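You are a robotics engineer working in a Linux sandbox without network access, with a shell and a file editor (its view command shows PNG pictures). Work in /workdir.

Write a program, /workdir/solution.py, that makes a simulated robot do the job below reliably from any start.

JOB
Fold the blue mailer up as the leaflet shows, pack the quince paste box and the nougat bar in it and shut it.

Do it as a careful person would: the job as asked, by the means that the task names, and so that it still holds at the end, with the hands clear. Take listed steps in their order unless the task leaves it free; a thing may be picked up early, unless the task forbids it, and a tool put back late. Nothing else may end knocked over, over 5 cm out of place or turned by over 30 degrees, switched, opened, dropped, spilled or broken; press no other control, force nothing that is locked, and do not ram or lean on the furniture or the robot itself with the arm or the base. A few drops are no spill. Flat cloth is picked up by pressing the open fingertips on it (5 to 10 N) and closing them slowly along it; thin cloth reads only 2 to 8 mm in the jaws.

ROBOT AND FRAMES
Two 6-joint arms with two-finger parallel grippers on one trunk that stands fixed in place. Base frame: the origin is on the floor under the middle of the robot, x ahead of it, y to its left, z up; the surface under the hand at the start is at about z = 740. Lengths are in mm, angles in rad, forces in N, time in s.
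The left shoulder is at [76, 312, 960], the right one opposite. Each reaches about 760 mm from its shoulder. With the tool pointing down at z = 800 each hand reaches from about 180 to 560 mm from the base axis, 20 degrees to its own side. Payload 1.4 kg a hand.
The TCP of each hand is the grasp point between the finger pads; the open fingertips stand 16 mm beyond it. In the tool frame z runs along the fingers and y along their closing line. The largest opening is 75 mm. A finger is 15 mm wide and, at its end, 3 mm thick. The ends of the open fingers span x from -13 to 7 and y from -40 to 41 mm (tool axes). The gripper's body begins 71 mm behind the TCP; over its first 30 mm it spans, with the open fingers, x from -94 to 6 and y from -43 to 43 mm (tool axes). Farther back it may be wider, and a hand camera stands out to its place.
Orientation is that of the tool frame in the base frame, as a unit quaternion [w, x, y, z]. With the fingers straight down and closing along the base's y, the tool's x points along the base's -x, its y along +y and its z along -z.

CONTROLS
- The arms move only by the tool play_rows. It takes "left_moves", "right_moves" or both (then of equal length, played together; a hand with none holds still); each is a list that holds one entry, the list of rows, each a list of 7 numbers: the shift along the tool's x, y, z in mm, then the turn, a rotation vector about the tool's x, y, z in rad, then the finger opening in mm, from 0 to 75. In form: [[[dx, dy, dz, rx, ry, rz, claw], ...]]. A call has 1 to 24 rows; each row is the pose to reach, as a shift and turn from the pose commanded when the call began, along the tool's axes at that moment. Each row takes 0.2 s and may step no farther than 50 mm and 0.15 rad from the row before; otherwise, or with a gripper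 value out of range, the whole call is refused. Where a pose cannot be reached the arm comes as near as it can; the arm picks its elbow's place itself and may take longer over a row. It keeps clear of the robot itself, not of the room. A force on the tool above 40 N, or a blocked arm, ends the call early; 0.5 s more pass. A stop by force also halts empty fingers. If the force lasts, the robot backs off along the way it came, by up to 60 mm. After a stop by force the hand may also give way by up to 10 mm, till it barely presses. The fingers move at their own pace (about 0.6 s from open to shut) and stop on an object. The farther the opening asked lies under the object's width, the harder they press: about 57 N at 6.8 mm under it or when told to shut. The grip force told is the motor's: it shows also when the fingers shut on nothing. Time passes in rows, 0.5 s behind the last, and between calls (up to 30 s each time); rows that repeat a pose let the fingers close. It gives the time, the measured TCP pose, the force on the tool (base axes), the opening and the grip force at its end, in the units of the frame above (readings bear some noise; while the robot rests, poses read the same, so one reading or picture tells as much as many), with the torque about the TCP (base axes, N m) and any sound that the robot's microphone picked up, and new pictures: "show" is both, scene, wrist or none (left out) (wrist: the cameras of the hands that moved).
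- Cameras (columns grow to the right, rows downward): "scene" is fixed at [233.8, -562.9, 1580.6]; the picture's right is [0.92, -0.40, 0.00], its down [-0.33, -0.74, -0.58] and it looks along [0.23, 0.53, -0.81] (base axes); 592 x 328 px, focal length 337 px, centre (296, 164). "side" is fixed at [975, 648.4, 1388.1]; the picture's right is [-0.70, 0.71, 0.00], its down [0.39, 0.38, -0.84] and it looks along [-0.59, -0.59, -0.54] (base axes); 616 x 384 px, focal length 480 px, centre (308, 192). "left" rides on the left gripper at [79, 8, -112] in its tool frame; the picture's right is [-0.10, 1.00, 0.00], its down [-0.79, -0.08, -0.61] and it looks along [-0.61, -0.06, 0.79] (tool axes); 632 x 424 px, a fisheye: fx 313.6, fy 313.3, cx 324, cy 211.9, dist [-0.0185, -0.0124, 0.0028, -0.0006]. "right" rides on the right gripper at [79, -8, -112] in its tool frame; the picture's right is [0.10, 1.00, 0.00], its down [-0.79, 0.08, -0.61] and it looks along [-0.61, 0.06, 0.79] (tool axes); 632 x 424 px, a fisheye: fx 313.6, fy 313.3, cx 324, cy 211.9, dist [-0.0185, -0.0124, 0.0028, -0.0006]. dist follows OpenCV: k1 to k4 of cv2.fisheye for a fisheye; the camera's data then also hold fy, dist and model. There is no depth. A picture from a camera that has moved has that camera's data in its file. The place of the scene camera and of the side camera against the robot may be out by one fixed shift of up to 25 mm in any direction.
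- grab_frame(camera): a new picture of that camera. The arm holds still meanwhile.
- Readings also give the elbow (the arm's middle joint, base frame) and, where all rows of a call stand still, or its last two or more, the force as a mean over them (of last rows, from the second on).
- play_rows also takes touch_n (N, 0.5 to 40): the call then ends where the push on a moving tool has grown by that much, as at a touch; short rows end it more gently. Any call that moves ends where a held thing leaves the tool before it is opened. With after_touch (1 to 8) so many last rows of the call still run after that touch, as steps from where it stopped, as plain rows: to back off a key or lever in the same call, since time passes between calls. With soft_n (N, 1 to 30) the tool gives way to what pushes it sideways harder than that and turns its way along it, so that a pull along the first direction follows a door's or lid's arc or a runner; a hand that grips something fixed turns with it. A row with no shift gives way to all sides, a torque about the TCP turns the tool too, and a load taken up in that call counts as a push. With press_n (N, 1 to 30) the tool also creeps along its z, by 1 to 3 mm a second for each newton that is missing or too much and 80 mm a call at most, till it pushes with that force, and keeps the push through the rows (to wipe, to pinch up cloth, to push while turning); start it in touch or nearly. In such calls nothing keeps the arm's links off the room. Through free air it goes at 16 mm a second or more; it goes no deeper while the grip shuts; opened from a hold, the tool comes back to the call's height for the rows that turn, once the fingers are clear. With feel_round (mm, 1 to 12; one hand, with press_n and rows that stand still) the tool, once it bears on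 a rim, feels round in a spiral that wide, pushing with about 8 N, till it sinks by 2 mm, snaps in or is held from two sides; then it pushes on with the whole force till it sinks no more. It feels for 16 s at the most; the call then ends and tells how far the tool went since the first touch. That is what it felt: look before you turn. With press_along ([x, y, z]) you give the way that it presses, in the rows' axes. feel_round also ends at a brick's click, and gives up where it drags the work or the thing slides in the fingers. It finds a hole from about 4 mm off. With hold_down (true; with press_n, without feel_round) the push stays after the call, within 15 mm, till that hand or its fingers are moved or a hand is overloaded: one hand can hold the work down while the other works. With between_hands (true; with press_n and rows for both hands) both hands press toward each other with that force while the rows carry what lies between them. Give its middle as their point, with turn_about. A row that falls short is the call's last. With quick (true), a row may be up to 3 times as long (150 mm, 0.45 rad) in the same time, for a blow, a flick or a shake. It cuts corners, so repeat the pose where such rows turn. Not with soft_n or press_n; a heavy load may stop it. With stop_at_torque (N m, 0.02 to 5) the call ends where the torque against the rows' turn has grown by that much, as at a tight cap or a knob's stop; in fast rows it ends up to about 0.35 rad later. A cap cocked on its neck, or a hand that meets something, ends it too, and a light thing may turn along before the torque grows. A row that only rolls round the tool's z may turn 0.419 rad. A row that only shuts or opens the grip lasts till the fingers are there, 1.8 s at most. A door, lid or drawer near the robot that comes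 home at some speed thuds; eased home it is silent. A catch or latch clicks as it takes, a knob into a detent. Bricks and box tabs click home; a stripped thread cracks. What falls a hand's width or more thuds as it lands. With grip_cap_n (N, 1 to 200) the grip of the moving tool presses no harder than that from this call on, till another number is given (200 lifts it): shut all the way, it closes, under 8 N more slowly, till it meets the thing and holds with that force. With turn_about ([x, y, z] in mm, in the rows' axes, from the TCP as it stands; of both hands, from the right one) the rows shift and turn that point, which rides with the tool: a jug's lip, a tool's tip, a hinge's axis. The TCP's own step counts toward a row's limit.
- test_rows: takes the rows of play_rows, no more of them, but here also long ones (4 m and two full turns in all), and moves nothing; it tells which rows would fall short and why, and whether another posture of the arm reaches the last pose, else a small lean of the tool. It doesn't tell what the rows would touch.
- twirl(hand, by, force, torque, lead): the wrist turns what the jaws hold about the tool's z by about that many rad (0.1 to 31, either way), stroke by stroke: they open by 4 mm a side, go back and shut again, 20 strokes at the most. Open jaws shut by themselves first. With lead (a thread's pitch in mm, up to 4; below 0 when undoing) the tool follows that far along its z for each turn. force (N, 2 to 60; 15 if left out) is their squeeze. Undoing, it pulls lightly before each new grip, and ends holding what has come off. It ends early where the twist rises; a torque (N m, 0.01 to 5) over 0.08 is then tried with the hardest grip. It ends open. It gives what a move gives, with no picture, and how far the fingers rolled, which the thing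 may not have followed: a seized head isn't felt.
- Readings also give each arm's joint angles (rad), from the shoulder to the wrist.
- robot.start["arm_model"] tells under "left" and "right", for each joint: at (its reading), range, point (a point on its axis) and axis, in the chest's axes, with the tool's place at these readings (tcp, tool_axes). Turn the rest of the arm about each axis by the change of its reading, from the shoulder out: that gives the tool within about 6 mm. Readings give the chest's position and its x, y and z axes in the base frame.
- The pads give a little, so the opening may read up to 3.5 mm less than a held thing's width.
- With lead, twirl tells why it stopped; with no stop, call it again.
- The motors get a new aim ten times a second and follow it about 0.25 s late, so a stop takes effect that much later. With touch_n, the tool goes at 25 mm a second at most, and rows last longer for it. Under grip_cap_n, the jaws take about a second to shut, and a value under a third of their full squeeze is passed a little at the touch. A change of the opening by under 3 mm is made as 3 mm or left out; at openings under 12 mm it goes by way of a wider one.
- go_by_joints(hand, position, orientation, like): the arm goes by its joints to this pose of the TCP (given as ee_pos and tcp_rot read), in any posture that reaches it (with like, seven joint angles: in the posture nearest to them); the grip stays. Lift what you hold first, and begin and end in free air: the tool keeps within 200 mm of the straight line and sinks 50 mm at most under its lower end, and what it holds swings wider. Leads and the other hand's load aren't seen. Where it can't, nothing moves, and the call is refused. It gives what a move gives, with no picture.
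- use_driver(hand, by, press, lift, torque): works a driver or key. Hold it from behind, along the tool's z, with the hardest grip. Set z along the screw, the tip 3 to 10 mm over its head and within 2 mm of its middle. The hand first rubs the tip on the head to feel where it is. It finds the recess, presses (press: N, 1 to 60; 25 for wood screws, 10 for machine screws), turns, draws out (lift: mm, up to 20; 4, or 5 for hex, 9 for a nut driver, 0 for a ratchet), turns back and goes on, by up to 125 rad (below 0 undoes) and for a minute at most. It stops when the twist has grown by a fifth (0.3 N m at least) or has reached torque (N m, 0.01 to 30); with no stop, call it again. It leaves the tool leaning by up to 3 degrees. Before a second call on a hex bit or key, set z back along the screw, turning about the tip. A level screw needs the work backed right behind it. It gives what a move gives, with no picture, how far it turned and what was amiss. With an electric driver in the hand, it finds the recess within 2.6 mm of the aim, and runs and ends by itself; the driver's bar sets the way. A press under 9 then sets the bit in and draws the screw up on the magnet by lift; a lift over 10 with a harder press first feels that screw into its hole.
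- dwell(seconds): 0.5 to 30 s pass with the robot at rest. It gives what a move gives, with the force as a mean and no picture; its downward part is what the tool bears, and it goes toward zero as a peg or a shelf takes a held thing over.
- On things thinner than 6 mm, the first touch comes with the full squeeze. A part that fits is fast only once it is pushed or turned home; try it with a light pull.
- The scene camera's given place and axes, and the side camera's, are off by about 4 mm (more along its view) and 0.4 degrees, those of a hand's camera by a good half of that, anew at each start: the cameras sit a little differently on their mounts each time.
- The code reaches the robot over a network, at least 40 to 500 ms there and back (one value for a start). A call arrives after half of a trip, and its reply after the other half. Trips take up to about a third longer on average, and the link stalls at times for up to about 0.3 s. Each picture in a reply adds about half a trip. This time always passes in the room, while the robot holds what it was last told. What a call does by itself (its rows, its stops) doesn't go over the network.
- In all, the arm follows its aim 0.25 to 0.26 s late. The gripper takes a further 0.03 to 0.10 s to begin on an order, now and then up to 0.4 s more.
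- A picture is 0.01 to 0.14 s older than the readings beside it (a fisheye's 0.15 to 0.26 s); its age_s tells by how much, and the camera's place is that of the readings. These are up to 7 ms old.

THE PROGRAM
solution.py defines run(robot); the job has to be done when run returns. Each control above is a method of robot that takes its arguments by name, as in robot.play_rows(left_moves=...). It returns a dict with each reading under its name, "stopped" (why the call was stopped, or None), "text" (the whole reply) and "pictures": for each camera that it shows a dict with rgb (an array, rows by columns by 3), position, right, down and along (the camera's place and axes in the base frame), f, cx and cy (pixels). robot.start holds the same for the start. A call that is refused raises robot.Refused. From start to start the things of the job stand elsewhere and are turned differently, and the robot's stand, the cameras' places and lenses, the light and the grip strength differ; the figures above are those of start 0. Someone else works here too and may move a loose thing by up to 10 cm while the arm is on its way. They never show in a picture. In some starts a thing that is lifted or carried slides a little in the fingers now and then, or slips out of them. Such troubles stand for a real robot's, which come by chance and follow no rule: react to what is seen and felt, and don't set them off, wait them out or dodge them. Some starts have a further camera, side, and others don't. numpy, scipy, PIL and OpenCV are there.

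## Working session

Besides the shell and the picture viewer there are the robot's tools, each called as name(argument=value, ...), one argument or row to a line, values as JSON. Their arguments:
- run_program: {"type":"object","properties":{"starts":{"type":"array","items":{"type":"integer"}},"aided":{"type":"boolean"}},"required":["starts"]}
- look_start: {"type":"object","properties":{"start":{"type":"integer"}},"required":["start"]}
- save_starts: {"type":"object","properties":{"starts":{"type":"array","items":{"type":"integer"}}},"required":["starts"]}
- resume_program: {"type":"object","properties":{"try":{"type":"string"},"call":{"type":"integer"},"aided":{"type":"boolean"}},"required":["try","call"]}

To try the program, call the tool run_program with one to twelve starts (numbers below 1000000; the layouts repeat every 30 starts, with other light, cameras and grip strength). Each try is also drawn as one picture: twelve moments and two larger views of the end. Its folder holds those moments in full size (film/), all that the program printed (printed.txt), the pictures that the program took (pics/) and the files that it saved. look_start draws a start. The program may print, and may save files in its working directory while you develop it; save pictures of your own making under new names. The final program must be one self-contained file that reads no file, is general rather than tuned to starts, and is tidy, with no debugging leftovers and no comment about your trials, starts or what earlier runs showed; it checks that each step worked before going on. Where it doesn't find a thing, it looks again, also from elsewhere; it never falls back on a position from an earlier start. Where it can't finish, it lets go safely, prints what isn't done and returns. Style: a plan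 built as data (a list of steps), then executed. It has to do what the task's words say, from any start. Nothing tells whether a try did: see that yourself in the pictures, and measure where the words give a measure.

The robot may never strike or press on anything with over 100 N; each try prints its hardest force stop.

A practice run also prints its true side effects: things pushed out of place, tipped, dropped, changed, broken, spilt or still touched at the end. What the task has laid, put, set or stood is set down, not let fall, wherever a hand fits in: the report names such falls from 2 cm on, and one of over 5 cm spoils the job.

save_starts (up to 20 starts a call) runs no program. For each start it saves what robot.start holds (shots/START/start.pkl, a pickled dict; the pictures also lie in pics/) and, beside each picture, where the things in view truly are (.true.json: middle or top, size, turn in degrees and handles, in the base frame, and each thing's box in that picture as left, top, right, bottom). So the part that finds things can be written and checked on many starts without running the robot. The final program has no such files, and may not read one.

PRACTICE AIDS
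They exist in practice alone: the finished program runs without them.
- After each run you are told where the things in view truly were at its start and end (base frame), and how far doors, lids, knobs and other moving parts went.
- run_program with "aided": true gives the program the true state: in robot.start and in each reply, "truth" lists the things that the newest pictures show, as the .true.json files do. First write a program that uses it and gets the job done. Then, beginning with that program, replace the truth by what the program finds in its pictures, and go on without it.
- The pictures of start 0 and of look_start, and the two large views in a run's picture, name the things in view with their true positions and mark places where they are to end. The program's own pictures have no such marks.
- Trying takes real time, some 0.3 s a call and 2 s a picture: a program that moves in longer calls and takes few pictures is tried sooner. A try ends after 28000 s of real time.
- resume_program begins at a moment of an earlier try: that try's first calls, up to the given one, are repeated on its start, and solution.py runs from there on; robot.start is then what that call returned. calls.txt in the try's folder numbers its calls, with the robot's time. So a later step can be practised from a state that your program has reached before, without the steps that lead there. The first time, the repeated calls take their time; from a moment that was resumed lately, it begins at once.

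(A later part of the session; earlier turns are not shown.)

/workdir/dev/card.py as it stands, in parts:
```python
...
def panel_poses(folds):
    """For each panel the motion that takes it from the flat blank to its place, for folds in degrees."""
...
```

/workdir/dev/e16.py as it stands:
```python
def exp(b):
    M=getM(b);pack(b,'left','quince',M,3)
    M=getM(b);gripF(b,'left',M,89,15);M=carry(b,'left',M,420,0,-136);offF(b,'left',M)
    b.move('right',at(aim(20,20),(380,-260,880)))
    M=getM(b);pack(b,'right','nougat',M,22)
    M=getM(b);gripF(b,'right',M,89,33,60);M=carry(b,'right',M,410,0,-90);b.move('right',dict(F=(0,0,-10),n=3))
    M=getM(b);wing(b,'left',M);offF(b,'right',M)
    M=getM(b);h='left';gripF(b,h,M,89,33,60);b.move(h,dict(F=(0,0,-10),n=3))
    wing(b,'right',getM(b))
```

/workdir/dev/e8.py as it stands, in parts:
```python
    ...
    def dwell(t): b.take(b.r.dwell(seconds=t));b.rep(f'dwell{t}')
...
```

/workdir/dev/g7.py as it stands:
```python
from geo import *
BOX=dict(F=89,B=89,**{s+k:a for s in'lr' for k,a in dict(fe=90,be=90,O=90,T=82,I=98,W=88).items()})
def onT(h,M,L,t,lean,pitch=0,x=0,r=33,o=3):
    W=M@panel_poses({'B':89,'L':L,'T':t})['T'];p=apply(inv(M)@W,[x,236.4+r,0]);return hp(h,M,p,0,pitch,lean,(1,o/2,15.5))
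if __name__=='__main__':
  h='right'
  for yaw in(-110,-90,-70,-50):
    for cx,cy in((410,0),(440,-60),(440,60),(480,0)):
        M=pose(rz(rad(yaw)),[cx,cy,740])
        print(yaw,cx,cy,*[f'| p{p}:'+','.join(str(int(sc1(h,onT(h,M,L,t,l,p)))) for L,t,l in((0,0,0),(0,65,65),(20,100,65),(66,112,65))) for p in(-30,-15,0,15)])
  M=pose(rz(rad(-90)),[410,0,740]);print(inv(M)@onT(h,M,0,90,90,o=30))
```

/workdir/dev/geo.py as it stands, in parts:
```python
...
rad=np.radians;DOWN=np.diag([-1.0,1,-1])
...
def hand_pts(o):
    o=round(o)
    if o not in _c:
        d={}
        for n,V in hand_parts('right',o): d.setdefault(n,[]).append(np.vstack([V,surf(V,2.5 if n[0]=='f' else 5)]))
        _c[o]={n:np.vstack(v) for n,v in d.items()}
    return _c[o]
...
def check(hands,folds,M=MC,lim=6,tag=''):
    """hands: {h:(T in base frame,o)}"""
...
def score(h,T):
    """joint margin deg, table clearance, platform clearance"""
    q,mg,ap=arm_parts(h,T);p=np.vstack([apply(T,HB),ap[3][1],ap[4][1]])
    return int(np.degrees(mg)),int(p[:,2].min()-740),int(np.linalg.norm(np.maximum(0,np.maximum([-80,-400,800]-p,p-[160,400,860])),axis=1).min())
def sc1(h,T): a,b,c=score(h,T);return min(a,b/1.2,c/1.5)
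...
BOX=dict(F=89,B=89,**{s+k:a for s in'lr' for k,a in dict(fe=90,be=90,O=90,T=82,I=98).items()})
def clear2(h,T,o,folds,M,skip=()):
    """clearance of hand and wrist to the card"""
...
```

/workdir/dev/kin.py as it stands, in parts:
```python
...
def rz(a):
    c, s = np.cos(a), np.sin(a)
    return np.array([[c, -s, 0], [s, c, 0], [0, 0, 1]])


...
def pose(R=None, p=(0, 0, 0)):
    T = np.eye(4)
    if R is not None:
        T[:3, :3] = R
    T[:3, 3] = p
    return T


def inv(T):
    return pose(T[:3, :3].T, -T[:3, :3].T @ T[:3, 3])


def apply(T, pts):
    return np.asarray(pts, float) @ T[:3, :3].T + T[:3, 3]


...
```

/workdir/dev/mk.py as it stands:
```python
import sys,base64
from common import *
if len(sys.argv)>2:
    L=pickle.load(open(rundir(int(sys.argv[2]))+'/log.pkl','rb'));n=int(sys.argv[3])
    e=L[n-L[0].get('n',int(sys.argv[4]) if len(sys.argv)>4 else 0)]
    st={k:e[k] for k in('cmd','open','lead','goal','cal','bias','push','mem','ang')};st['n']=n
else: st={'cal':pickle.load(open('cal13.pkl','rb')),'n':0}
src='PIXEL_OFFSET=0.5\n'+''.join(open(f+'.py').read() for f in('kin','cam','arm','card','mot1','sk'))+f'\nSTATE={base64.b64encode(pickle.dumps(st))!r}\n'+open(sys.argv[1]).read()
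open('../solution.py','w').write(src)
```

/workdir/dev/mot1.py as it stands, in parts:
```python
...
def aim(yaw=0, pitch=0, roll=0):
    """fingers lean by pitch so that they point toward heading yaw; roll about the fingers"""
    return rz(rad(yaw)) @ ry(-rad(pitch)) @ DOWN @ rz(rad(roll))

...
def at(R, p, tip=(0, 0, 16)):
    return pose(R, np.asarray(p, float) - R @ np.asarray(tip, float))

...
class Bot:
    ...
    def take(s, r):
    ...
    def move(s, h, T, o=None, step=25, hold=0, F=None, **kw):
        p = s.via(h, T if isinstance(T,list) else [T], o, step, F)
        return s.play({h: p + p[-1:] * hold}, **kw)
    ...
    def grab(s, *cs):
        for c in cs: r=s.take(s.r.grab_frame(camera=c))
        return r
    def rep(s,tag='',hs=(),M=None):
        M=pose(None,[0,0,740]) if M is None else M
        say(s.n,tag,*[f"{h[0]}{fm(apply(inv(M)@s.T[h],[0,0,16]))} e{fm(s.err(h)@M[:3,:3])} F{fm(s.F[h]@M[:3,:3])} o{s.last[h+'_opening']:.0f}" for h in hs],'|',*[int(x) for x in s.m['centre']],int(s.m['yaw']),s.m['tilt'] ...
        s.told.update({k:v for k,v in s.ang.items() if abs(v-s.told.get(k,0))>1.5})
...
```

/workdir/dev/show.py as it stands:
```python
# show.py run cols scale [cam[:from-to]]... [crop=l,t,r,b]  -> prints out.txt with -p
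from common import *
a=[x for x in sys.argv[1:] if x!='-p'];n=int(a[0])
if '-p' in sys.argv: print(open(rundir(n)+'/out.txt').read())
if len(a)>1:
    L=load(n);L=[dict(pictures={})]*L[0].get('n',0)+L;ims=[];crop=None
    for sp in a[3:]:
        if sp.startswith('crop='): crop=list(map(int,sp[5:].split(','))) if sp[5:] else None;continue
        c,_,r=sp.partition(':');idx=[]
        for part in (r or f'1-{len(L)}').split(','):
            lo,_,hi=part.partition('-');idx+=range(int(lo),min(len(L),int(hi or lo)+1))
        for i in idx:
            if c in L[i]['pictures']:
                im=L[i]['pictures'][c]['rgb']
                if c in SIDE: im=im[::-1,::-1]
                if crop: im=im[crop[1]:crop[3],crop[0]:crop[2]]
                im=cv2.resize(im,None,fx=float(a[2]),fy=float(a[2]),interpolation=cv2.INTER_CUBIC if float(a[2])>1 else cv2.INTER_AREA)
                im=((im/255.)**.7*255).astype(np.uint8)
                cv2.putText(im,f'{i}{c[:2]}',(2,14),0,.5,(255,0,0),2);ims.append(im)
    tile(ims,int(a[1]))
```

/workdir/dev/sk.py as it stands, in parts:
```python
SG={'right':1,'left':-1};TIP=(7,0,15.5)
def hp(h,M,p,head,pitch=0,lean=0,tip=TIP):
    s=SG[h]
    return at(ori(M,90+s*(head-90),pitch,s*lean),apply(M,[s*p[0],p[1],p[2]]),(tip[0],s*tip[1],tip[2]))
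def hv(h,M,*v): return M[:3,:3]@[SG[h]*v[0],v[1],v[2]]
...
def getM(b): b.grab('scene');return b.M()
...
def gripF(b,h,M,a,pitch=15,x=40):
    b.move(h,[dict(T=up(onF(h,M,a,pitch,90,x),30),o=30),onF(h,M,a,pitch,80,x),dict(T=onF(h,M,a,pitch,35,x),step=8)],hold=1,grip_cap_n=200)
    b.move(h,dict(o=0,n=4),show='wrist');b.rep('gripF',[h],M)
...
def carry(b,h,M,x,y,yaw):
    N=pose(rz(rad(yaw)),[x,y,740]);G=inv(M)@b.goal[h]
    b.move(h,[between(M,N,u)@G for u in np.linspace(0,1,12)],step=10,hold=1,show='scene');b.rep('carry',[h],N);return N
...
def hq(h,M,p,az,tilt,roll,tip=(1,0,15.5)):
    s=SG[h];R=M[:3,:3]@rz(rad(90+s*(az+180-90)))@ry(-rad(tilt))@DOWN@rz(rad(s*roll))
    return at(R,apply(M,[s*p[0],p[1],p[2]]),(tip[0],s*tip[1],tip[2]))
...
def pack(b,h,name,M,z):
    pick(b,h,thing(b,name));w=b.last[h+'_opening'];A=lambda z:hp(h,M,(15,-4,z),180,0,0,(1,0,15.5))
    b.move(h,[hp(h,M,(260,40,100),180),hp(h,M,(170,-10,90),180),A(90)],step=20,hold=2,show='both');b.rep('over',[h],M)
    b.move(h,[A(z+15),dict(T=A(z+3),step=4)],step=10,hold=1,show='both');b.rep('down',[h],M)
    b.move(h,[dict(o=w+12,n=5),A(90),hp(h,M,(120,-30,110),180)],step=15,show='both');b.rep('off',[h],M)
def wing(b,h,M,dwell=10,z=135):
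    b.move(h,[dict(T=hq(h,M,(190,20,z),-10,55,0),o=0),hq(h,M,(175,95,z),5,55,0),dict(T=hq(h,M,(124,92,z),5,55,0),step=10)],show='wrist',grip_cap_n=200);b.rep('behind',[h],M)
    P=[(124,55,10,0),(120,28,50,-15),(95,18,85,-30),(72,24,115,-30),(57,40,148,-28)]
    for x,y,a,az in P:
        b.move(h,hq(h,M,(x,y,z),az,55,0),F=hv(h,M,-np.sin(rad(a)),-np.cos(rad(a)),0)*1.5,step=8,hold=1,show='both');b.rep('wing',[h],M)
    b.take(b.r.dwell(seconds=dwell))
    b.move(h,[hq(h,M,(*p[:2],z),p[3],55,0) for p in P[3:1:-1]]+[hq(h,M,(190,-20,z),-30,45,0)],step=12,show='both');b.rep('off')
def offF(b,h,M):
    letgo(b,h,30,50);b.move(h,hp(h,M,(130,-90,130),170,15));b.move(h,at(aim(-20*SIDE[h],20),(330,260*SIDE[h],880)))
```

```bash
cd /workdir/dev; sed -i 's/hp(h,M,(260,40,100),180),hp(h,M,(170,-10,90),180)/hp(h,M,(310,80,100),180),hp(h,M,(260,-40,100),180),hp(h,M,(60,-35,90),180)/' sk.py; python3 mk.py e16.py 46 262
```

```text
(no output)
```

resume_program(
  try="046_start13",
  call=262,
  aided=true,
)

```text
start 13: the program ran to its end; ended at 994 s after 58 calls; force stops 0; side effects: pk box front is still touched; picture: runs/048_start13/film.png
truly, at the start (base frame, mm): blue mailer middle [440.0, -37.0, 741.0], turned -93.0 degrees; quince paste box middle [431.0, 290.0, 749.0], turned 40.0 degrees; blue mailer inside top [444.0, -37.0, 743.0], turned -93.0 degrees; nougat bar middle [467.0, -312.0, 748.0], turned 39.0 degrees; blue mailer left front ear middle [357.0, 89.0, 741.0], turned to -0.0 degrees (shut 90.0, open 0.0); blue mailer left wall top middle [449.0, 128.0, 741.0], turned to 0.0 degrees (shut 90.0, open 0.0); blue mailer left outer wall middle [447.0, 93.0, 741.0], turned to -0.0 degrees (shut 90.0, open 0.0); blue mailer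 left inner wall middle [451.0, 162.0, 741.0], turned to 0.0 degrees (shut 90.0, open 0.0); blue mailer front wall middle [350.0, -32.0, 741.0], turned to 0.0 degrees (shut 90.0, open 0.0); blue mailer left back ear middle [535.0, 79.0, 741.0], turned to 0.0 degrees (shut 90.0, open 0.0); blue mailer right front ear middle [344.0, -153.0, 741.0], turned to -0.0 degrees (shut 90.0, open 0.0); blue mailer back wall middle [530.0, -42.0, 741.0], turned to -0.0 degrees (shut 90.0, open 0.0); blue mailer right outer wall middle [433.0, -167.0, 741.0], turned to -0.0 degrees (shut 90.0, open 0.0); blue mailer left lid wing middle [626.0, 63.0, 741.0], turned to 0.0 degrees (shut 90.0, open 0.0); blue mailer right inner wall middle [429.0, -236.0, 741.0], turned to 0.0 degrees (shut 90.0, open 0.0); blue mailer right wall top middle [431.0, -201.0, 741.0], turned to 0.0 degrees (shut 90.0, open 0.0)
truly, at the end (base frame, mm): blue mailer middle [402.0, -3.0, 742.0], turned -89.0 degrees; quince paste box middle [401.0, 12.0, 753.0], turned -90.0 degrees; blue mailer inside top [406.0, -3.0, 743.0], turned -89.0 degrees; nougat bar middle [397.0, -17.0, 770.0], turned 91.0 degrees; blue mailer left inner wall middle [401.0, 89.0, 775.0], turned to 97.9 degrees (shut 90.0, open 0.0); blue mailer left wall top middle [401.0, 92.0, 805.0], turned to 81.4 degrees (shut 90.0, open 0.0); blue mailer left outer wall middle [401.0, 96.0, 773.0], turned to 89.6 degrees (shut 90.0, open 0.0); blue mailer front wall middle [343.0, -4.0, 773.0], turned to 90.0 degrees (shut 90.0, open 0.0); blue mailer right lid wing middle [450.0, -110.0, 862.0], turned to 25.5 degrees (shut 90.0, open 0.0); blue mailer left lid wing middle [447.0, 106.0, 862.0], turned to 24.6 degrees (shut 90.0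, open 0.0); blue mailer right wall top middle [403.0, -98.0, 805.0], turned to 80.9 degrees (shut 90.0, open 0.0); blue mailer back wall middle [460.0, -2.0, 773.0], turned to 91.1 degrees (shut 90.0, open 0.0); blue mailer lid middle [459.0, -2.0, 862.0], turned to 0.3 degrees (shut 90.0, open 0.0); blue mailer right outer wall middle [403.0, -101.0, 773.0], turned to 89.6 degrees (shut 90.0, open 0.0); blue mailer right inner wall middle [403.0, -94.0, 775.0], turned to 98.4 degrees (shut 90.0, open 0.0); blue mailer right back ear middle [435.0, -97.0, 771.0], turned to 89.5 degrees (shut 90.0, open 0.0)
truly, parts that move: blue mailer left front ear turns from 90 (shut) to 0 (open) degrees: -0 at the start, -0 to 89.5 on the way, 89.5 at the end; blue mailer left wall top turns from 90 (shut) to 0 (open) degrees: 0 at the start, 0 to 81.4 on the way, 81.4 at the end; blue mailer left outer wall turns from 90 (shut) to 0 (open) degrees: -0 at the start, -0 to 89.6 on the way, 89.6 at the end; blue mailer left inner wall turns from 90 (shut) to 0 (open) degrees: 0 at the start, 0 to 98.3 on the way, 97.9 at the end; blue mailer front wall turns from 90 (shut) to 0 (open) degrees: 0 at the start, 0 to 91.2 on the way, 90 at the end; blue mailer left back ear turns from 90 (shut) to 0 (open) degrees: 0 at the start, 0 to 89.5 on the way, 89.5 at the end; blue mailer right front ear turns from 90 (shut) to 0 (open) degrees: -0 at the start, -0 to 89.5 on the way, 89.5 at the end; blue mailer back wall turns from 90 (shut) to 0 (open) degrees: -0 at the start, -0 to 91.2 on the way, 91.1 at the end
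```

```bash
cd /workdir/dev; python3 show.py -1 6 0.9 crop=150,50,400,300 scene -p
```

```text
267 pick l(394,433,1) e(-3,0,-3) F(0,0,1) o54 | 419 2 741 -41 0 lfe90 lT81 lO90 lI98 F89 lbe90 rfe90 B89 rO90 rI98 rT81 rbe90 rW-8
270 over l(-14,-2,89) e(0,2,-1) F(-4,0,-2) o54 | 419 2 741 -41 0
271 down l(-15,-3,3) e(-1,1,-2) F(1,0,0) o54 | 419 2 741 -41 0
272 off l(-116,-30,108) e(-3,0,-2) F(2,-1,0) o66 | 419 2 741 -41 0
275 gripF l(-41,-61,35) e(-2,-2,-1) F(0,0,1) o2 | 419 1 741 -41 0
276 carry l(-41,-63,35) e(-2,-4,-1) F(0,-3,0) o2 | 416 3 742 -135 0
285 pick r(467,-311,2) e(-1,0,-1) F(0,0,1) o40 | 416 3 741 -135 0
288 over r(12,-4,91) e(-2,0,2) F(2,-1,-1) o40 | 416 3 741 -135 0
289 down r(14,-4,23) e(0,0,-1) F(-1,0,2) o40 | 416 3 741 -135 0
290 off r(115,-32,109) e(2,-2,-1) F(-3,1,0) o52 | 416 3 741 -135 0
293 gripF r(62,-60,34) e(3,-1,-3) F(0,0,1) o2 | 415 3 741 -136 0
294 carry r(62,-60,34) e(3,-1,-3) F(0,-2,0) o2 | 410 -2 742 -91 0
297 behind l(-122,90,131) e(1,-2,-5) F(0,2,0) o0 | 409 -1 741 -91 0
298 wing l(-124,49,131) e(-1,-6,-5) F(-1,3,0) o0 | 408 -1 742 -90 0 B91 lW7 L4
299 wing l(-124,28,134) e(-5,0,-2) F(-2,3,0) o0 | 405 1 743 -89 1 F91 lW17 L9
300 wing l(-102,26,137) e(-8,8,1) F(-4,3,0) o0 | 405 1 743 -89 1 lW39
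301 wing l(-88,41,137) e(-17,17,2) F(-6,0,0) o0 | 408 -2 742 -91 0 lW45
302 wing l(-76,61,139) e(-20,21,3) F(-7,-2,2) o0 | 412 -7 742 -93 0 L5
304 off | 406 -3 741 -89 0 lW25 L0
310 gripF l(-60,-62,34) e(-1,-2,-2) F(0,0,2) o2 | 403 -3 741 -89 0
313 behind r(123,91,130) e(0,-1,-5) F(1,3,0) o0 | 403 -3 742 -89 0
314 wing r(124,50,130) e(1,-5,-5) F(2,3,0) o0 | 403 -4 742 -89 0 L4 rW8
315 wing r(120,31,135) e(1,2,0) F(2,3,0) o0 | 403 -4 743 -89 2 B93 L8 rW23
316 wing r(103,29,138) e(9,10,3) F(3,4,0) o0 | 403 -4 743 -89 1 rW41
317 wing r(90,43,137) e(18,18,2) F(7,-1,1) o0 | 404 -2 742 -88 0 L10 rW47
318 wing r(79,64,139) e(23,24,3) F(8,-1,1) o0 | 408 1 742 -85 0 B91 L5
320 off | 402 -3 742 -89 0 L0 rW26
```

```bash
cd /workdir/dev; python3 - <<'E'
s=open('sk.py').read()
s=s.replace("P=[(124,55,10,0),(120,28,50,-15),(95,18,85,-30),(72,24,115,-30),(57,40,148,-28)]","P=[(124,55,10,5),(117,22,45,5),(97,11,75,3),(72,19,115,-5),(55,42,148,-15)]").replace("dwell=10,z=135","dwell=10,z=125").replace("0)*1.5,step=8","0)*2.5,step=8")
s+='''
def onT(h,M,L,t,lean,o=3,r=33,pitch=-15,x=0):
    W=M@panel_poses({'B':90,'L':L,'T':t})['T'];p=apply(inv(M)@W,[x,236.4+r,0]);return hp(h,M,p,0,pitch,lean,(1,o/2,15.5))
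def lid(b,M):
    h='right';g='left'
    b.move(g,[dict(T=hq(g,M,(200,60,70),10,50,0),o=0),hq(g,M,(150,120,35),22,50,0),hq(g,M,(10,85,28),22,50,0),dict(T=hq(g,M,(5,65,28),22,50,0),step=5)],hold=1,show='both');b.rep('backstop',[g],M)
    def S(L,t,lean,o,N,r=33): return dict(T=onT(h,M,L,t,lean,max(o,3),r),o=o,F=hv(h,M,0,np.sin(rad(L)),-np.cos(rad(L)))*N)
    T=onT(h,M,0,0,35,0)
    b.move(h,[dict(T=T@pose(None,[0,0,-70]),o=60),dict(T=T,step=10)],hold=1,show='both');b.rep('at flap',[h],M)
    b.move(h,[dict(S(0,35,35,0,3),n=6)],hold=1,show='both',grip_cap_n=25);b.rep('pinch',[h],M)
    for a in((5,50,55,0,4),(5,70,75,0,4),(8,85,70,35,6),(15,105,65,45,6),(30,115,65,45,6),(45,115,65,45,6),(57,115,65,45,6),(67,112,65,45,6)):
        b.move(h,[dict(S(*a),n=4)],step=8,hold=1,show='both');b.rep(f'{a}',[h,g],M)
'''
open('sk.py','w').write(s)
E
cat > g8.py <<'E'
from geo import *
from g7 import onT
BOX.update(lW=88,rW=88)
M=pose(rz(rad(-60)),[420,-30,740]);h='right';g='left';G=hq(g,M,(5,65,28),22,50,0)
for L,t,l,o in((0,35,35,3),(5,70,75,3),(15,105,65,45),(45,115,65,45),(57,115,65,45),(67,112,65,45),(57,115,65,0),(67,112,65,0)):
    H={h:(onT(h,M,L,t,l,-15,o=o),o),g:(G,0)};check(H,{**BOX,'L':L,'T':t},M,tag=f'{L},{t}')
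E
python3 g8.py
```

```text
0,35 R q[25, 21, 98, 28, 72, 85] m33 f+tip/T:X23 f+/T:X15 f-tip/T:X25 f-/T:0 L q[-25, 45, 99, 3, 130, 45] m48 f+tip/B:2 f+/B:2 f+/L:X57 f-tip/B:X31 f-/B:X17 f-/L:X57 body/L:X50 body/T:2 body/lW:X9 motor/L:X26 motor/lW:1 || 46
5,70 R q[23, 20, 143, -58, 68, 88] m30 f+tip/T:X23 f+/T:X15 f-tip/T:X25 f-/T:0 L q[-25, 45, 99, 3, 130, 45] m48 f+tip/B:2 f+/B:2 f+/L:2 f-tip/B:X31 f-/B:X17 f-/L:X57 body/L:X48 body/T:2 body/lW:X7 motor/L:X18 || 35
15,105 R q[23, 21, 146, -51, 69, 87] m29 f+tip/T:X24 L q[-25, 45, 99, 3, 130, 45] m48 f+tip/B:2 f+/B:2 f+/L:2 f-tip/B:X31 f-/B:X17 f-/L:X57 body/L:X45 body/T:2 body/lW:X4 || 35
45,115 R q[22, 31, 155, -69, 68, 86] m19 f+tip/T:X27 L q[-25, 45, 99, 3, 130, 45] m48 f+tip/B:2 f+/B:2 f+/L:3 f-tip/B:X31 f-/B:X17 f-/L:X8 body/L:3 body/lW:4 || 73
57,115 R q[22, 37, 156, -77, 67, 86] m11 f+tip/T:X27 f-tip/F:X3 L q[-25, 45, 99, 3, 130, 45] m48 f+tip/B:2 f+/B:2 f+/L:3 f-tip/B:X31 f-/B:X17 f-/L:X6 || 89
67,112 R q[21, 44, 156, -83, 67, 86] m5 f+tip/T:X28 f+/T:6 f-tip/F:4 L q[-25, 45, 99, 3, 130, 45] m48 f+tip/B:2 f+/B:2 f+/L:3 f-tip/B:X31 f-/B:X17 f-/L:X4 || 98
57,115 R q[22, 31, 154, -69, 68, 86] m19 f+tip/T:X27 f-tip/T:X24 L q[-25, 45, 99, 3, 130, 45] m48 f+tip/B:2 f+/B:2 f+/L:3 f-tip/B:X31 f-/B:X17 f-/L:X6 || 89
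67,112 R q[22, 37, 155, -75, 68, 86] m13 f+tip/T:X28 f+/T:6 f-tip/T:X24 L q[-25, 45, 99, 3, 130, 45] m48 f+tip/B:2 f+/B:2 f+/L:3 f-tip/B:X31 f-/B:X17 f-/L:X4 || 98
```

```bash
cd /workdir/dev; cat > g8.py <<'E'
from geo import *
from g7 import onT
BOX.update(lW=88,rW=88)
M=pose(rz(rad(-60)),[430,-20,740]);h='right';g='left';R=[]
for az in(10,20,30,40,50):
  for tilt in(30,40,50,60):
    for roll in range(-90,91,30):
        G=hq(g,M,(10,67,28),az,tilt,roll);c=clear2(g,G,0,BOX,M,['B','base']);l=apply(inv(M)@G,hand_pts(0)['f-'])[:,1].min(),apply(inv(M)@G,hand_pts(0)['f+'])[:,1].min()
        R.append((min(sc1(g,G),int(''.join(x for x in c if x.isdigit())),(min(l)-58)*8),az,tilt,roll,sc1(g,G),c,min(l)))
for r in sorted(R)[::-1][:6]: print(r)
_,az,tilt,roll=max(R)[:4];G=hq(g,M,(10,67,28),az,tilt,roll)
for L,t,l,o in((0,35,35,3),(5,70,75,3),(15,105,65,45)):
    H={h:(onT(h,M,L,t,l,-15,o=o),o),g:(G,0)};check(H,{**BOX,'L':L,'T':t},M,tag=f'{L},{t}')
E
python3 g8.py
```

```text
(18, 40, 60, 90, 28, '18L', np.float64(69.10376170023596))
(18, 40, 60, 60, 19.166666666666668, '18L', np.float64(68.64394438648947))
(14, 40, 50, 90, 35, '14L', np.float64(67.55693796013153))
(14, 30, 60, 90, 28.333333333333336, '14L', np.float64(67.01554445662275))
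(13, 40, 50, 60, 38, '13L', np.float64(67.44624578916158))
(12, 30, 60, 60, 19.166666666666668, '12L', np.float64(66.06458256229942))
0,35 R q[25, 23, 94, 29, 72, 86] m32 f+tip/T:X23 f+/T:X15 f-tip/T:X25 f-/T:0 L q[-15, 73, 56, 43, 150, -10] m28 f+tip/B:1 f-tip/B:0 || 123
5,70 R q[24, 22, 140, -56, 69, 88] m30 f+tip/T:X23 f+/T:X15 f-tip/T:X25 f-/T:0 L q[-15, 73, 56, 43, 150, -10] m28 f+tip/B:1 f-tip/B:0 || 121
15,105 R q[24, 22, 143, -50, 69, 87] m31 f+tip/T:X24 L q[-15, 73, 56, 43, 150, -10] m28 f+tip/B:1 f-tip/B:0 || 118
```

```bash
cd /workdir/dev; python3 - <<'E'
s=open('sk.py').read()
a=s.index("    b.move(g,[dict(T=hq(g,M,(200,60,70)");b=s.index("    def S(L,t")
s=s[:a]+"    b.move(g,[dict(T=hq(g,M,(180,60,90),10,40,45),o=0),hq(g,M,(130,110,45),35,55,90),hq(g,M,(12,95,30),40,58,90),dict(T=hq(g,M,(10,68,28),40,58,90),step=5)],hold=1,show='both');b.rep('backstop',[g],M)\n"+s[b:]
s=s.replace("(57,115,65,45,6),(67,112,65,45,6)","(55,115,65,0,6),(66,112,63,0,6)")
open('sk.py','w').write(s)
E
cat > e16.py <<'E'
def exp(b):
    M=getM(b);wing(b,'left',M);offF(b,'right',M)
    M=getM(b);h='left';gripF(b,h,M,89,33,60);b.move(h,dict(F=(0,0,-10),n=3))
    wing(b,'right',getM(b));b.move('right',at(aim(20,30),(330,-260,900)))
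    b.move(h,dict(F=(0,0,-2),n=3),F=(0,0,-10));M=carry(b,h,getM(b),430,-20,-60);offF(b,h,M)
    lid(b,getM(b))
E
python3 mk.py e16.py 48 295
```

```text
(no output)
```

resume_program(
  try="048_start13",
  call=295,
  aided=true,
)

```text
start 13: the program ran to its end; ended at 1036 s after 44 calls; force stops 0; side effects: pk box back is still touched; pk box lid is still touched; pk box flap is still touched; picture: runs/049_start13/film.png
truly, at the start (base frame, mm): blue mailer middle [440.0, -37.0, 741.0], turned -93.0 degrees; quince paste box middle [431.0, 290.0, 749.0], turned 40.0 degrees; blue mailer inside top [444.0, -37.0, 743.0], turned -93.0 degrees; nougat bar middle [467.0, -312.0, 748.0], turned 39.0 degrees; blue mailer left front ear middle [357.0, 89.0, 741.0], turned to -0.0 degrees (shut 90.0, open 0.0); blue mailer left wall top middle [449.0, 128.0, 741.0], turned to 0.0 degrees (shut 90.0, open 0.0); blue mailer left outer wall middle [447.0, 93.0, 741.0], turned to -0.0 degrees (shut 90.0, open 0.0); blue mailer left inner wall middle [451.0, 162.0, 741.0], turned to 0.0 degrees (shut 90.0, open 0.0); blue mailer front wall middle [350.0, -32.0, 741.0], turned to 0.0 degrees (shut 90.0, open 0.0); blue mailer left back ear middle [535.0, 79.0, 741.0], turned to 0.0 degrees (shut 90.0, open 0.0); blue mailer right front ear middle [344.0, -153.0, 741.0], turned to -0.0 degrees (shut 90.0, open 0.0); blue mailer back wall middle [530.0, -42.0, 741.0], turned to -0.0 degrees (shut 90.0, open 0.0); blue mailer right outer wall middle [433.0, -167.0, 741.0], turned to -0.0 degrees (shut 90.0, open 0.0); blue mailer left lid wing middle [626.0, 63.0, 741.0], turned to 0.0 degrees (shut 90.0, open 0.0); blue mailer right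 inner wall middle [429.0, -236.0, 741.0], turned to 0.0 degrees (shut 90.0, open 0.0); blue mailer right wall top middle [431.0, -201.0, 741.0], turned to 0.0 degrees (shut 90.0, open 0.0)
truly, at the end (base frame, mm): blue mailer middle [432.0, -10.0, 741.0], turned -59.0 degrees; quince paste box middle [424.0, 3.0, 752.0], turned -60.0 degrees; blue mailer inside top [436.0, -8.0, 743.0], turned -59.0 degrees; nougat bar middle [437.0, -23.0, 770.0], turned 121.0 degrees; blue mailer back wall middle [482.0, 21.0, 773.0], turned to 91.1 degrees (shut 90.0, open 0.0); blue mailer tuck flap middle [367.0, -49.0, 854.0], turned to 4.1 degrees (shut 90.0, open 0.0); blue mailer lid middle [436.0, -7.0, 825.0], turned to 67.6 degrees (shut 90.0, open 0.0); blue mailer front wall middle [382.0, -40.0, 773.0], turned to 89.6 degrees (shut 90.0, open 0.0); blue mailer right lid wing middle [473.0, -86.0, 804.0], turned to 92.6 degrees (shut 90.0, open 0.0); blue mailer left inner wall middle [385.0, 69.0, 773.0], turned to 85.5 degrees (shut 90.0, open 0.0); blue mailer right wall top middle [482.0, -91.0, 805.0], turned to 80.8 degrees (shut 90.0, open 0.0); blue mailer left outer wall middle [381.0, 75.0, 773.0], turned to 89.6 degrees (shut 90.0, open 0.0); blue mailer left wall top middle [383.0, 72.0, 804.0], turned to 94.9 degrees (shut 90.0, open 0.0); blue mailer right inner wall middle [480.0, -88.0, 775.0], turned to 98.4 degrees (shut 90.0, open 0.0); blue mailer right outer wall middle [483.0, -94.0, 773.0], turned to 89.6 degrees (shut 90.0, open 0.0); blue mailer left lid wing middle [380.0, 87.0, 829.0], turned to -10.0 degrees (shut 90.0, open 0.0)
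truly, parts that move: blue mailer left front ear turns from 90 (shut) to 0 (open) degrees: -0 at the start, -0 to 89.5 on the way, 89.5 at the end; blue mailer left wall top turns from 90 (shut) to 0 (open) degrees: 0 at the start, 0 to 94.9 on the way, 94.9 at the end; blue mailer left outer wall turns from 90 (shut) to 0 (open) degrees: -0 at the start, -0 to 89.6 on the way, 89.6 at the end; blue mailer left inner wall turns from 90 (shut) to 0 (open) degrees: 0 at the start, 0 to 98.3 on the way, 85.5 at the end; blue mailer front wall turns from 90 (shut) to 0 (open) degrees: 0 at the start, 0 to 91.2 on the way, 89.6 at the end; blue mailer left back ear turns from 90 (shut) to 0 (open) degrees: 0 at the start, 0 to 89.5 on the way, 89.5 at the end; blue mailer right front ear turns from 90 (shut) to 0 (open) degrees: -0 at the start, -0 to 89.5 on the way, 89.5 at the end; blue mailer back wall turns from 90 (shut) to 0 (open) degrees: -0 at the start, -0 to 91.2 on the way, 91.1 at the end
```

```bash
cd /workdir/dev; python3 show.py -1 6 1.3 crop=150,50,350,250 scene:328-400 -p
```

```text
297 behind l(-123,90,121) e(0,-2,-4) F(-1,3,0) o0 | 409 -1 741 -91 0 lfe90 lT81 lO90 lI98 F90 lbe90 rfe90 B90 rO90 rI98 rT81 rbe90 rW-8
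298 wing l(-124,46,121) e(-1,-9,-5) F(-1,3,0) o0 | 408 0 742 -90 0 lW7 L5
299 wing l(-118,28,125) e(-2,6,0) F(-2,5,-1) o0 | 405 1 743 -88 1 lW16 L8
300 wing l(-101,33,130) e(-5,22,5) F(-4,6,-1) o0 | 405 1 743 -88 1 T-2
301 wing l(-76,42,134) e(-5,23,9) F(-4,3,0) o0 | 405 1 743 -89 1 lW18
302 wing l(-70,69,136) e(-16,27,11) F(-7,2,3) o0 | 410 -4 742 -92 0 lW25 L5
304 off | 403 0 741 -88 0 lW10 L-1
310 gripF l(-61,-63,34) e(-2,-3,-3) F(-1,0,3) o2 | 401 -1 741 -88 0
313 behind r(123,91,121) e(0,-1,-4) F(0,4,0) o0 | 401 -1 742 -88 0
314 wing r(124,47,120) e(1,-8,-6) F(2,3,0) o0 | 401 -1 742 -88 0 L5 rW11
315 wing r(118,25,122) e(2,3,-3) F(3,4,-2) o0 | 400 -2 743 -88 2 L8 rW34
316 wing r(95,6,124) e(-1,-5,-2) F(1,1,-1) o0 | 400 -2 742 -88 0 L2 rW87
317 wing r(66,17,127) e(-5,-2,2) F(1,2,0) o0 | 400 -2 741 -88 0 L-2 rW123
318 wing r(52,44,127) e(-2,2,2) F(0,0,0) o0 | 400 -2 741 -88 0 L-5 rW154
320 off | 400 -2 742 -88 0 L-1 rW93
324 carry l(-68,-57,34) e(-9,-2,-3) F(-2,0,3) o2 | 428 -13 742 -61 0
329 backstop l(-12,67,21) e(-3,-2,-7) F(1,3,-1) o0 | 428 -13 741 -60 0
330 at flap r(1,58,207) e(0,-3,-4) F(-1,-2,0) o60 | 428 -13 741 -60 0
331 pinch r(2,36,193) e(1,-4,-12) F(0,3,1) o16 | 428 -13 741 -60 0 L10 T4
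332 (5, 50, 55, 0, 4) r(2,11,183) e(1,-12,-14) F(0,0,3) o2 l(-12,67,21) e(-3,-1,-7) F(2,2,-1) o0 | 429 -13 741 -61 0 L17 T32
333 (5, 70, 75, 0, 4) r(2,16,179) e(1,-2,-8) F(0,0,5) o2 l(-12,67,21) e(-3,-1,-7) F(1,2,-1) o0 | 429 -13 741 -61 0 L13 T59
334 (8, 85, 70, 35, 6) r(1,4,157) e(0,-1,-4) F(0,-1,7) o36 l(-12,67,21) e(-2,-1,-7) F(1,4,-1) o0 | 429 -13 741 -61 0 L19 T50
335 (15, 105, 65, 45, 6) r(1,-11,132) e(0,-3,-7) F(0,1,4) o45 l(-12,67,21) e(-2,-1,-7) F(1,2,-1) o0 | 429 -13 741 -61 0 lT85 lI94 lW6 L36 T28
336 (30, 115, 65, 45, 6) r(1,-26,118) e(1,1,1) F(0,-1,6) o45 l(-12,67,21) e(-3,-1,-7) F(2,3,-1) o0 | 429 -13 741 -61 0 lT90 lI89 lW2 L46 T21
337 (45, 115, 65, 45, 6) r(2,-40,95) e(1,3,0) F(0,0,4) o45 l(-11,67,21) e(-2,-1,-7) F(1,2,-2) o0 | 429 -13 742 -61 0 lT95 lI86 lW-4 L60
338 (55, 115, 65, 0, 6) r(5,-31,109) e(4,11,12) F(-1,-3,2) o9 l(-11,68,21) e(-2,0,-7) F(2,2,-2) o0 | 430 -12 742 -60 0 lW-6 T14
339 (66, 112, 63, 0, 6) r(5,-31,101) e(5,17,25) F(-1,-3,5) o2 l(-8,71,22) e(1,2,-6) F(2,5,-1) o0 | 432 -10 741 -59 0 lW-10 L68 T4
```

View /workdir/dev/m.png

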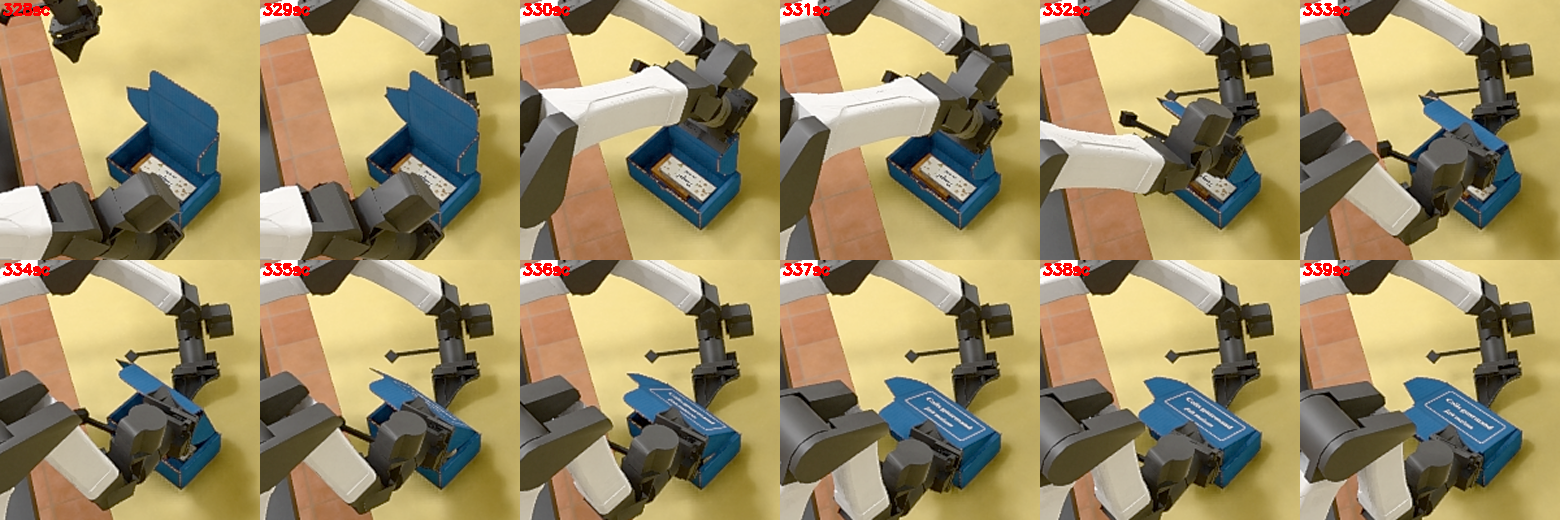

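```bash
cd /workdir/dev
python3 - <<'E'
s=open('sk.py').read()
a=s.index("def wing(");b=s.index("def offF")
s=s[:a]+'''def wing(b,h,M,dwell=10,z=128):
    def W(w,az,o,f=0,r=32): return dict(T=hq(h,M,(87+r*np.cos(rad(w)),59-r*np.sin(rad(w)),z),az,55,0,(1,SG[h]*0,15.5))@pose(None,[0,SG[h]*o/2,0]),o=o,F=hv(h,M,-np.sin(rad(w)),-np.cos(rad(w)),0)*f)
    b.move(h,[dict(T=hq(h,M,(200,20,z+10),-10,55,0),o=50),hq(h,M,(175,59,z),0,55,0),dict(T=W(0,0,0)['T'],step=10)],hold=1,show='wrist',grip_cap_n=200)
    b.move(h,dict(o=0,n=6),grip_cap_n=25);b.rep('pinch',[h],M)
    for a in((25,-27,0),(50,-53,0),(75,-78,0),(95,-70,40,2.5),(125,-60,40,2.5),(150,-55,40,2.5)):
        b.move(h,dict(W(*a),n=3),step=8,hold=1,show='both');b.rep('wing',[h],M)
    b.take(b.r.dwell(seconds=dwell))
    b.move(h,[W(120,-60,40),W(85,-65,50),W(85,-65,50,0,80),hq(h,M,(190,-50,z+20),-30,45,0)],step=12,show='both');b.rep('off')
'''+s[b:]
s=s.replace("((5,50,55,0,4),(5,70,75,0,4),(8,85,70,35,6),(15,105,65,45,6)","((0,50,55,0,3),(-3,75,78,0,3),(-5,98,98,0,4),(-3,100,80,35,6),(5,112,65,45,6)")
open('sk.py','w').write(s)
E
cat > g8.py <<'E'
from geo import *
from g7 import onT
h='right'
for c in((430,-20,-60),(460,0,-55),(470,20,-50)):
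  M=pose(rz(rad(c[2])),[*c[:2],740]);print([score(h,onT(h,M,L,t,l,-15)) for L,t,l in((0,0,35),(0,35,35),(-5,98,98),(-5,98,110),(67,112,65))],score('left',hq('left',M,(10,68,28),40,58,90)))
print(hq(h,I4,(0,0,0),0,55,0)[:3,1])
E
python3 g8.py; sed -i 's/430,-20,-60/445,-10,-58/' e16.py; python3 mk.py e16.py 48 295
```

```text
[(31, 234, 278), (31, 229, 263), (-13, 111, 95), (-30, 62, 104), (14, 62, 54)] (30, 37, 240)
[(35, 234, 299), (36, 229, 283), (-5, 111, 137), (-21, 61, 146), (25, 62, 90)] (30, 37, 258)
[(37, 234, 304), (39, 229, 290), (0, 110, 160), (-16, 61, 169), (32, 62, 108)] (30, 37, 256)
[-0. -1.  0.]
```

```bash
cd /workdir/dev; sed -i 's/(-3,75,78,0,3),(-5,98,98,0,4),(-3,100,80,35,6),(5,112,65,45,6)/(-6,75,72,0,3),(-12,100,90,0,4),(-10,104,75,35,6),(0,115,65,45,6)/' sk.py;  sed -i 's/445,-10,-58/465,20,-53/' e16.py; python3 mk.py e16.py 48 295
```

```text
(no output)
```

resume_program(
  try="048_start13",
  call=295,
  aided=true,
)

```text
start 13: the program ran to its end; ended at 1050 s after 49 calls; force stops 0; side effects: pk box back is still touched; pk box lid is still touched; pk box flap is still touched; picture: runs/050_start13/film.png
truly, at the start (base frame, mm): blue mailer middle [440.0, -37.0, 741.0], turned -93.0 degrees; quince paste box middle [431.0, 290.0, 749.0], turned 40.0 degrees; blue mailer inside top [444.0, -37.0, 743.0], turned -93.0 degrees; nougat bar middle [467.0, -312.0, 748.0], turned 39.0 degrees; blue mailer left front ear middle [357.0, 89.0, 741.0], turned to -0.0 degrees (shut 90.0, open 0.0); blue mailer left wall top middle [449.0, 128.0, 741.0], turned to 0.0 degrees (shut 90.0, open 0.0); blue mailer left outer wall middle [447.0, 93.0, 741.0], turned to -0.0 degrees (shut 90.0, open 0.0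); blue mailer left inner wall middle [451.0, 162.0, 741.0], turned to 0.0 degrees (shut 90.0, open 0.0); blue mailer front wall middle [350.0, -32.0, 741.0], turned to 0.0 degrees (shut 90.0, open 0.0); blue mailer left back ear middle [535.0, 79.0, 741.0], turned to 0.0 degrees (shut 90.0, open 0.0); blue mailer right front ear middle [344.0, -153.0, 741.0], turned to -0.0 degrees (shut 90.0, open 0.0); blue mailer back wall middle [530.0, -42.0, 741.0], turned to -0.0 degrees (shut 90.0, open 0.0); blue mailer right outer wall middle [433.0, -167.0, 741.0], turned to -0.0 degrees (shut 90.0, open 0.0); blue mailer left lid wing middle [626.0, 63.0, 741.0], turned to 0.0 degrees (shut 90.0, open 0.0); blue mailer right inner wall middle [429.0, -236.0, 741.0], turned to 0.0 degrees (shut 90.0, open 0.0); blue mailer right wall top middle [431.0, -201.0, 741.0], turned to 0.0 degrees (shut 90.0, open 0.0)
truly, at the end (base frame, mm): blue mailer middle [471.0, 26.0, 741.0], turned -48.0 degrees; quince paste box middle [459.0, 36.0, 752.0], turned -50.0 degrees; blue mailer inside top [474.0, 29.0, 743.0], turned -48.0 degrees; nougat bar middle [476.0, 12.0, 770.0], turned 129.0 degrees; blue mailer tuck flap middle [415.0, -25.0, 849.0], turned to -2.6 degrees (shut 90.0, open 0.0); blue mailer back wall middle [515.0, 66.0, 773.0], turned to 88.9 degrees (shut 90.0, open 0.0); blue mailer front wall middle [427.0, -14.0, 773.0], turned to 90.3 degrees (shut 90.0, open 0.0); blue mailer lid middle [475.0, 30.0, 822.0], turned to 73.5 degrees (shut 90.0, open 0.0); blue mailer left inner wall middle [410.0, 94.0, 774.0], turned to 97.7 degrees (shut 90.0, open 0.0); blue mailer left lid wing middle [411.0, 89.0, 800.0], turned to 88.6 degrees (shut 90.0, open 0.0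); blue mailer right lid wing middle [528.0, -41.0, 800.0], turned to 88.6 degrees (shut 90.0, open 0.0); blue mailer left outer wall middle [405.0, 99.0, 773.0], turned to 89.6 degrees (shut 90.0, open 0.0); blue mailer left wall top middle [407.0, 97.0, 805.0], turned to 81.6 degrees (shut 90.0, open 0.0); blue mailer right wall top middle [535.0, -45.0, 805.0], turned to 80.7 degrees (shut 90.0, open 0.0); blue mailer right inner wall middle [532.0, -42.0, 775.0], turned to 98.5 degrees (shut 90.0, open 0.0); blue mailer right outer wall middle [537.0, -47.0, 773.0], turned to 89.6 degrees (shut 90.0, open 0.0)
truly, parts that move: blue mailer left front ear turns from 90 (shut) to 0 (open) degrees: -0 at the start, -0 to 89.5 on the way, 89.5 at the end; blue mailer left wall top turns from 90 (shut) to 0 (open) degrees: 0 at the start, 0 to 81.6 on the way, 81.6 at the end; blue mailer left outer wall turns from 90 (shut) to 0 (open) degrees: -0 at the start, -0 to 89.6 on the way, 89.6 at the end; blue mailer left inner wall turns from 90 (shut) to 0 (open) degrees: 0 at the start, 0 to 97.9 on the way, 97.7 at the end; blue mailer front wall turns from 90 (shut) to 0 (open) degrees: 0 at the start, 0 to 90.3 on the way, 90.3 at the end; blue mailer left back ear turns from 90 (shut) to 0 (open) degrees: 0 at the start, 0 to 89.5 on the way, 89.5 at the end; blue mailer right front ear turns from 90 (shut) to 0 (open) degrees: -0 at the start, -0 to 89.5 on the way, 89.5 at the end; blue mailer back wall turns from 90 (shut) to 0 (open) degrees: -0 at the start, -0 to 91.2 on the way, 88.9 at the end
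```

```bash
cd /workdir/dev; python3 show.py -1 6 1.3 crop=150,50,350,250 scene:328-400 -p
```

```text
298 pinch l(-118,59,126) e(0,0,-2) F(-1,2,0) o2 | 409 -1 741 -91 0 lfe90 lT81 lO90 lI98 F90 lbe90 rfe90 B90 rO90 rI98 rT81 rbe90 rW-8
299 wing l(-117,41,126) e(-2,-5,-2) F(-1,0,1) o2 | 407 0 741 -90 0 lW25
300 wing l(-109,31,126) e(-2,-5,-2) F(-1,0,1) o2 | 408 0 741 -90 0 lW50
301 wing l(-94,27,126) e(1,-2,-2) F(-2,-3,1) o2 | 409 -1 741 -91 0 lW77
302 wing l(-68,21,125) e(-3,-1,-4) F(-4,-2,1) o41 | 409 -1 741 -91 0 lW90
303 wing l(-58,26,126) e(-7,3,-2) F(-3,-3,0) o41 | 409 -1 741 -91 0 lW117 L-4
304 wing l(-45,34,128) e(-2,2,-1) F(-2,-4,0) o40 | 409 -1 741 -91 0 B88 lW144 L-6
306 off | 409 -1 741 -91 0 lW87 L-1
312 gripF l(-60,-62,34) e(-1,-2,-3) F(-1,0,2) o2 | 407 -1 741 -90 0 B89
316 pinch r(118,58,126) e(0,-1,-2) F(1,2,0) o2 | 407 -1 742 -90 0 rW0
317 wing r(116,42,126) e(1,-4,-2) F(0,1,0) o2 | 406 -2 741 -91 0 rW25
318 wing r(108,32,126) e(1,-4,-2) F(0,0,1) o2 | 406 -2 741 -91 0 rW51
319 wing r(94,28,126) e(-1,-1,-2) F(1,-3,0) o2 | 407 -1 741 -90 0 rW76
320 wing r(71,21,125) e(6,0,-3) F(4,-1,1) o41 | 407 -1 742 -90 0 rW86
321 wing r(58,27,127) e(7,4,-2) F(3,-2,0) o41 | 407 -1 741 -90 0 L-4 rW119
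322 wing r(42,36,130) e(0,3,2) F(1,-3,1) o40 | 407 -1 741 -90 0 B88 L-6 rW147
324 off | 407 -1 742 -90 0 L-1 rW88
328 carry l(-66,-62,33) e(-6,-5,-3) F(-2,0,2) o2 | 459 20 742 -55 0 B90
333 backstop l(-11,67,20) e(-2,-2,-8) F(2,3,-2) o0 | 460 20 741 -54 0
334 at flap r(1,60,209) e(1,-1,-2) F(0,-3,-1) o60 | 460 20 741 -54 0
335 pinch r(1,36,190) e(0,-4,-16) F(0,2,2) o12 | 460 20 741 -54 0 L9 T9
336 (0, 50, 55, 0, 3) r(1,22,183) e(0,-13,-17) F(2,0,2) o2 l(-11,67,20) e(-2,-2,-8) F(2,2,-2) o0 | 461 21 741 -54 0 L13 T35
337 (-6, 75, 72, 0, 3) r(1,38,182) e(0,-3,-8) F(0,-2,4) o2 l(-10,67,20) e(-1,-1,-8) F(2,3,-1) o0 | 461 21 741 -54 0 L5 T64
338 (-12, 100, 90, 0, 4) r(0,49,178) e(-1,-2,0) F(1,-3,6) o2 l(-10,67,20) e(-1,-1,-8) F(2,3,-1) o0 | 461 21 741 -54 0 L1 T90
339 (-10, 104, 75, 35, 6) r(0,41,162) e(-1,-1,3) F(-2,-2,7) o36 l(-8,69,20) e(1,1,-7) F(1,3,-2) o0 | 465 21 741 -49 0 L6 T72
340 (0, 115, 65, 45, 6) r(2,22,157) e(1,2,11) F(0,0,6) o46 l(-8,69,20) e(1,1,-7) F(1,3,-2) o0 | 465 21 741 -49 0 L11 T60
341 (30, 115, 65, 45, 6) r(6,-18,137) e(5,9,21) F(-1,-2,6) o45 l(-8,69,20) e(1,1,-7) F(1,3,-1) o0 | 465 21 741 -49 0 L33 T57
342 (45, 115, 65, 45, 6) r(7,-30,124) e(6,14,30) F(1,-5,8) o45 l(-8,70,20) e(1,1,-7) F(2,5,-2) o0 | 465 21 741 -49 0 L44
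343 (55, 115, 65, 0, 6) r(8,-30,120) e(8,12,24) F(1,-5,4) o4 l(-8,74,20) e(1,6,-7) F(1,4,-1) o0 | 469 24 742 -48 0 L60 T14
344 (66, 112, 63, 0, 6) r(9,-36,99) e(8,12,22) F(1,-3,5) o2 l(-8,77,20) e(1,8,-8) F(0,5,-1) o0 | 471 26 741 -48 0 L74 T-3
```

```bash
cd /workdir/dev; cat > e17.py <<'E'
def exp(b):
    h='right';g='left';M=getM(b)
    def S(L,t,lean,o,N,r=35): return dict(T=onT(h,M,L,t,lean,max(o,3),r),o=o,F=hv(h,M,0,np.sin(rad(L)),-np.cos(rad(L)))*N)
    b.move(h,[dict(S(-3,20,35,0,0,37),n=6)],hold=1,show='both',grip_cap_n=200);b.rep('pinch',[h],M)
    for a in((-5,50,55,0,2),(-8,75,72,0,3),(-12,100,90,0,4),(-12,100,88,30,6),(-10,106,75,40,6),(0,115,65,45,6),(15,115,65,45,6),(30,115,65,45,6),(45,118,65,45,6),(55,118,65,0,6),(66,115,63,0,6)):
        b.move(h,[dict(S(*a),n=4)],step=8,hold=1,show='both');b.rep(f'{a}',[h],M)
    b.rep('',[g],M)
    b.move(h,[dict(S(66,100,63,0,0),n=4),hp(h,M,(0,-90,110),0,-15,50),hp(h,M,(0,-40,135),0,-10,30)],step=10,show='both');b.rep('off',[h],M)
    for z,N in((100,4),(85,5),(66,6),(66,12),(66,20)):
        b.move(h,hp(h,M,(0,-42,z),0,-10,25),step=4,F=(0,0,-N),hold=1,show='both');b.rep('shut',[h],M)
    b.move(h,hp(h,M,(0,-42,120),0,-10,25),step=8,show='both');b.rep('off',[h],M);b.take(b.r.dwell(seconds=20));b.grab('scene');b.rep()
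E
python3 mk.py e17.py 50 334
```

```text
(no output)
```

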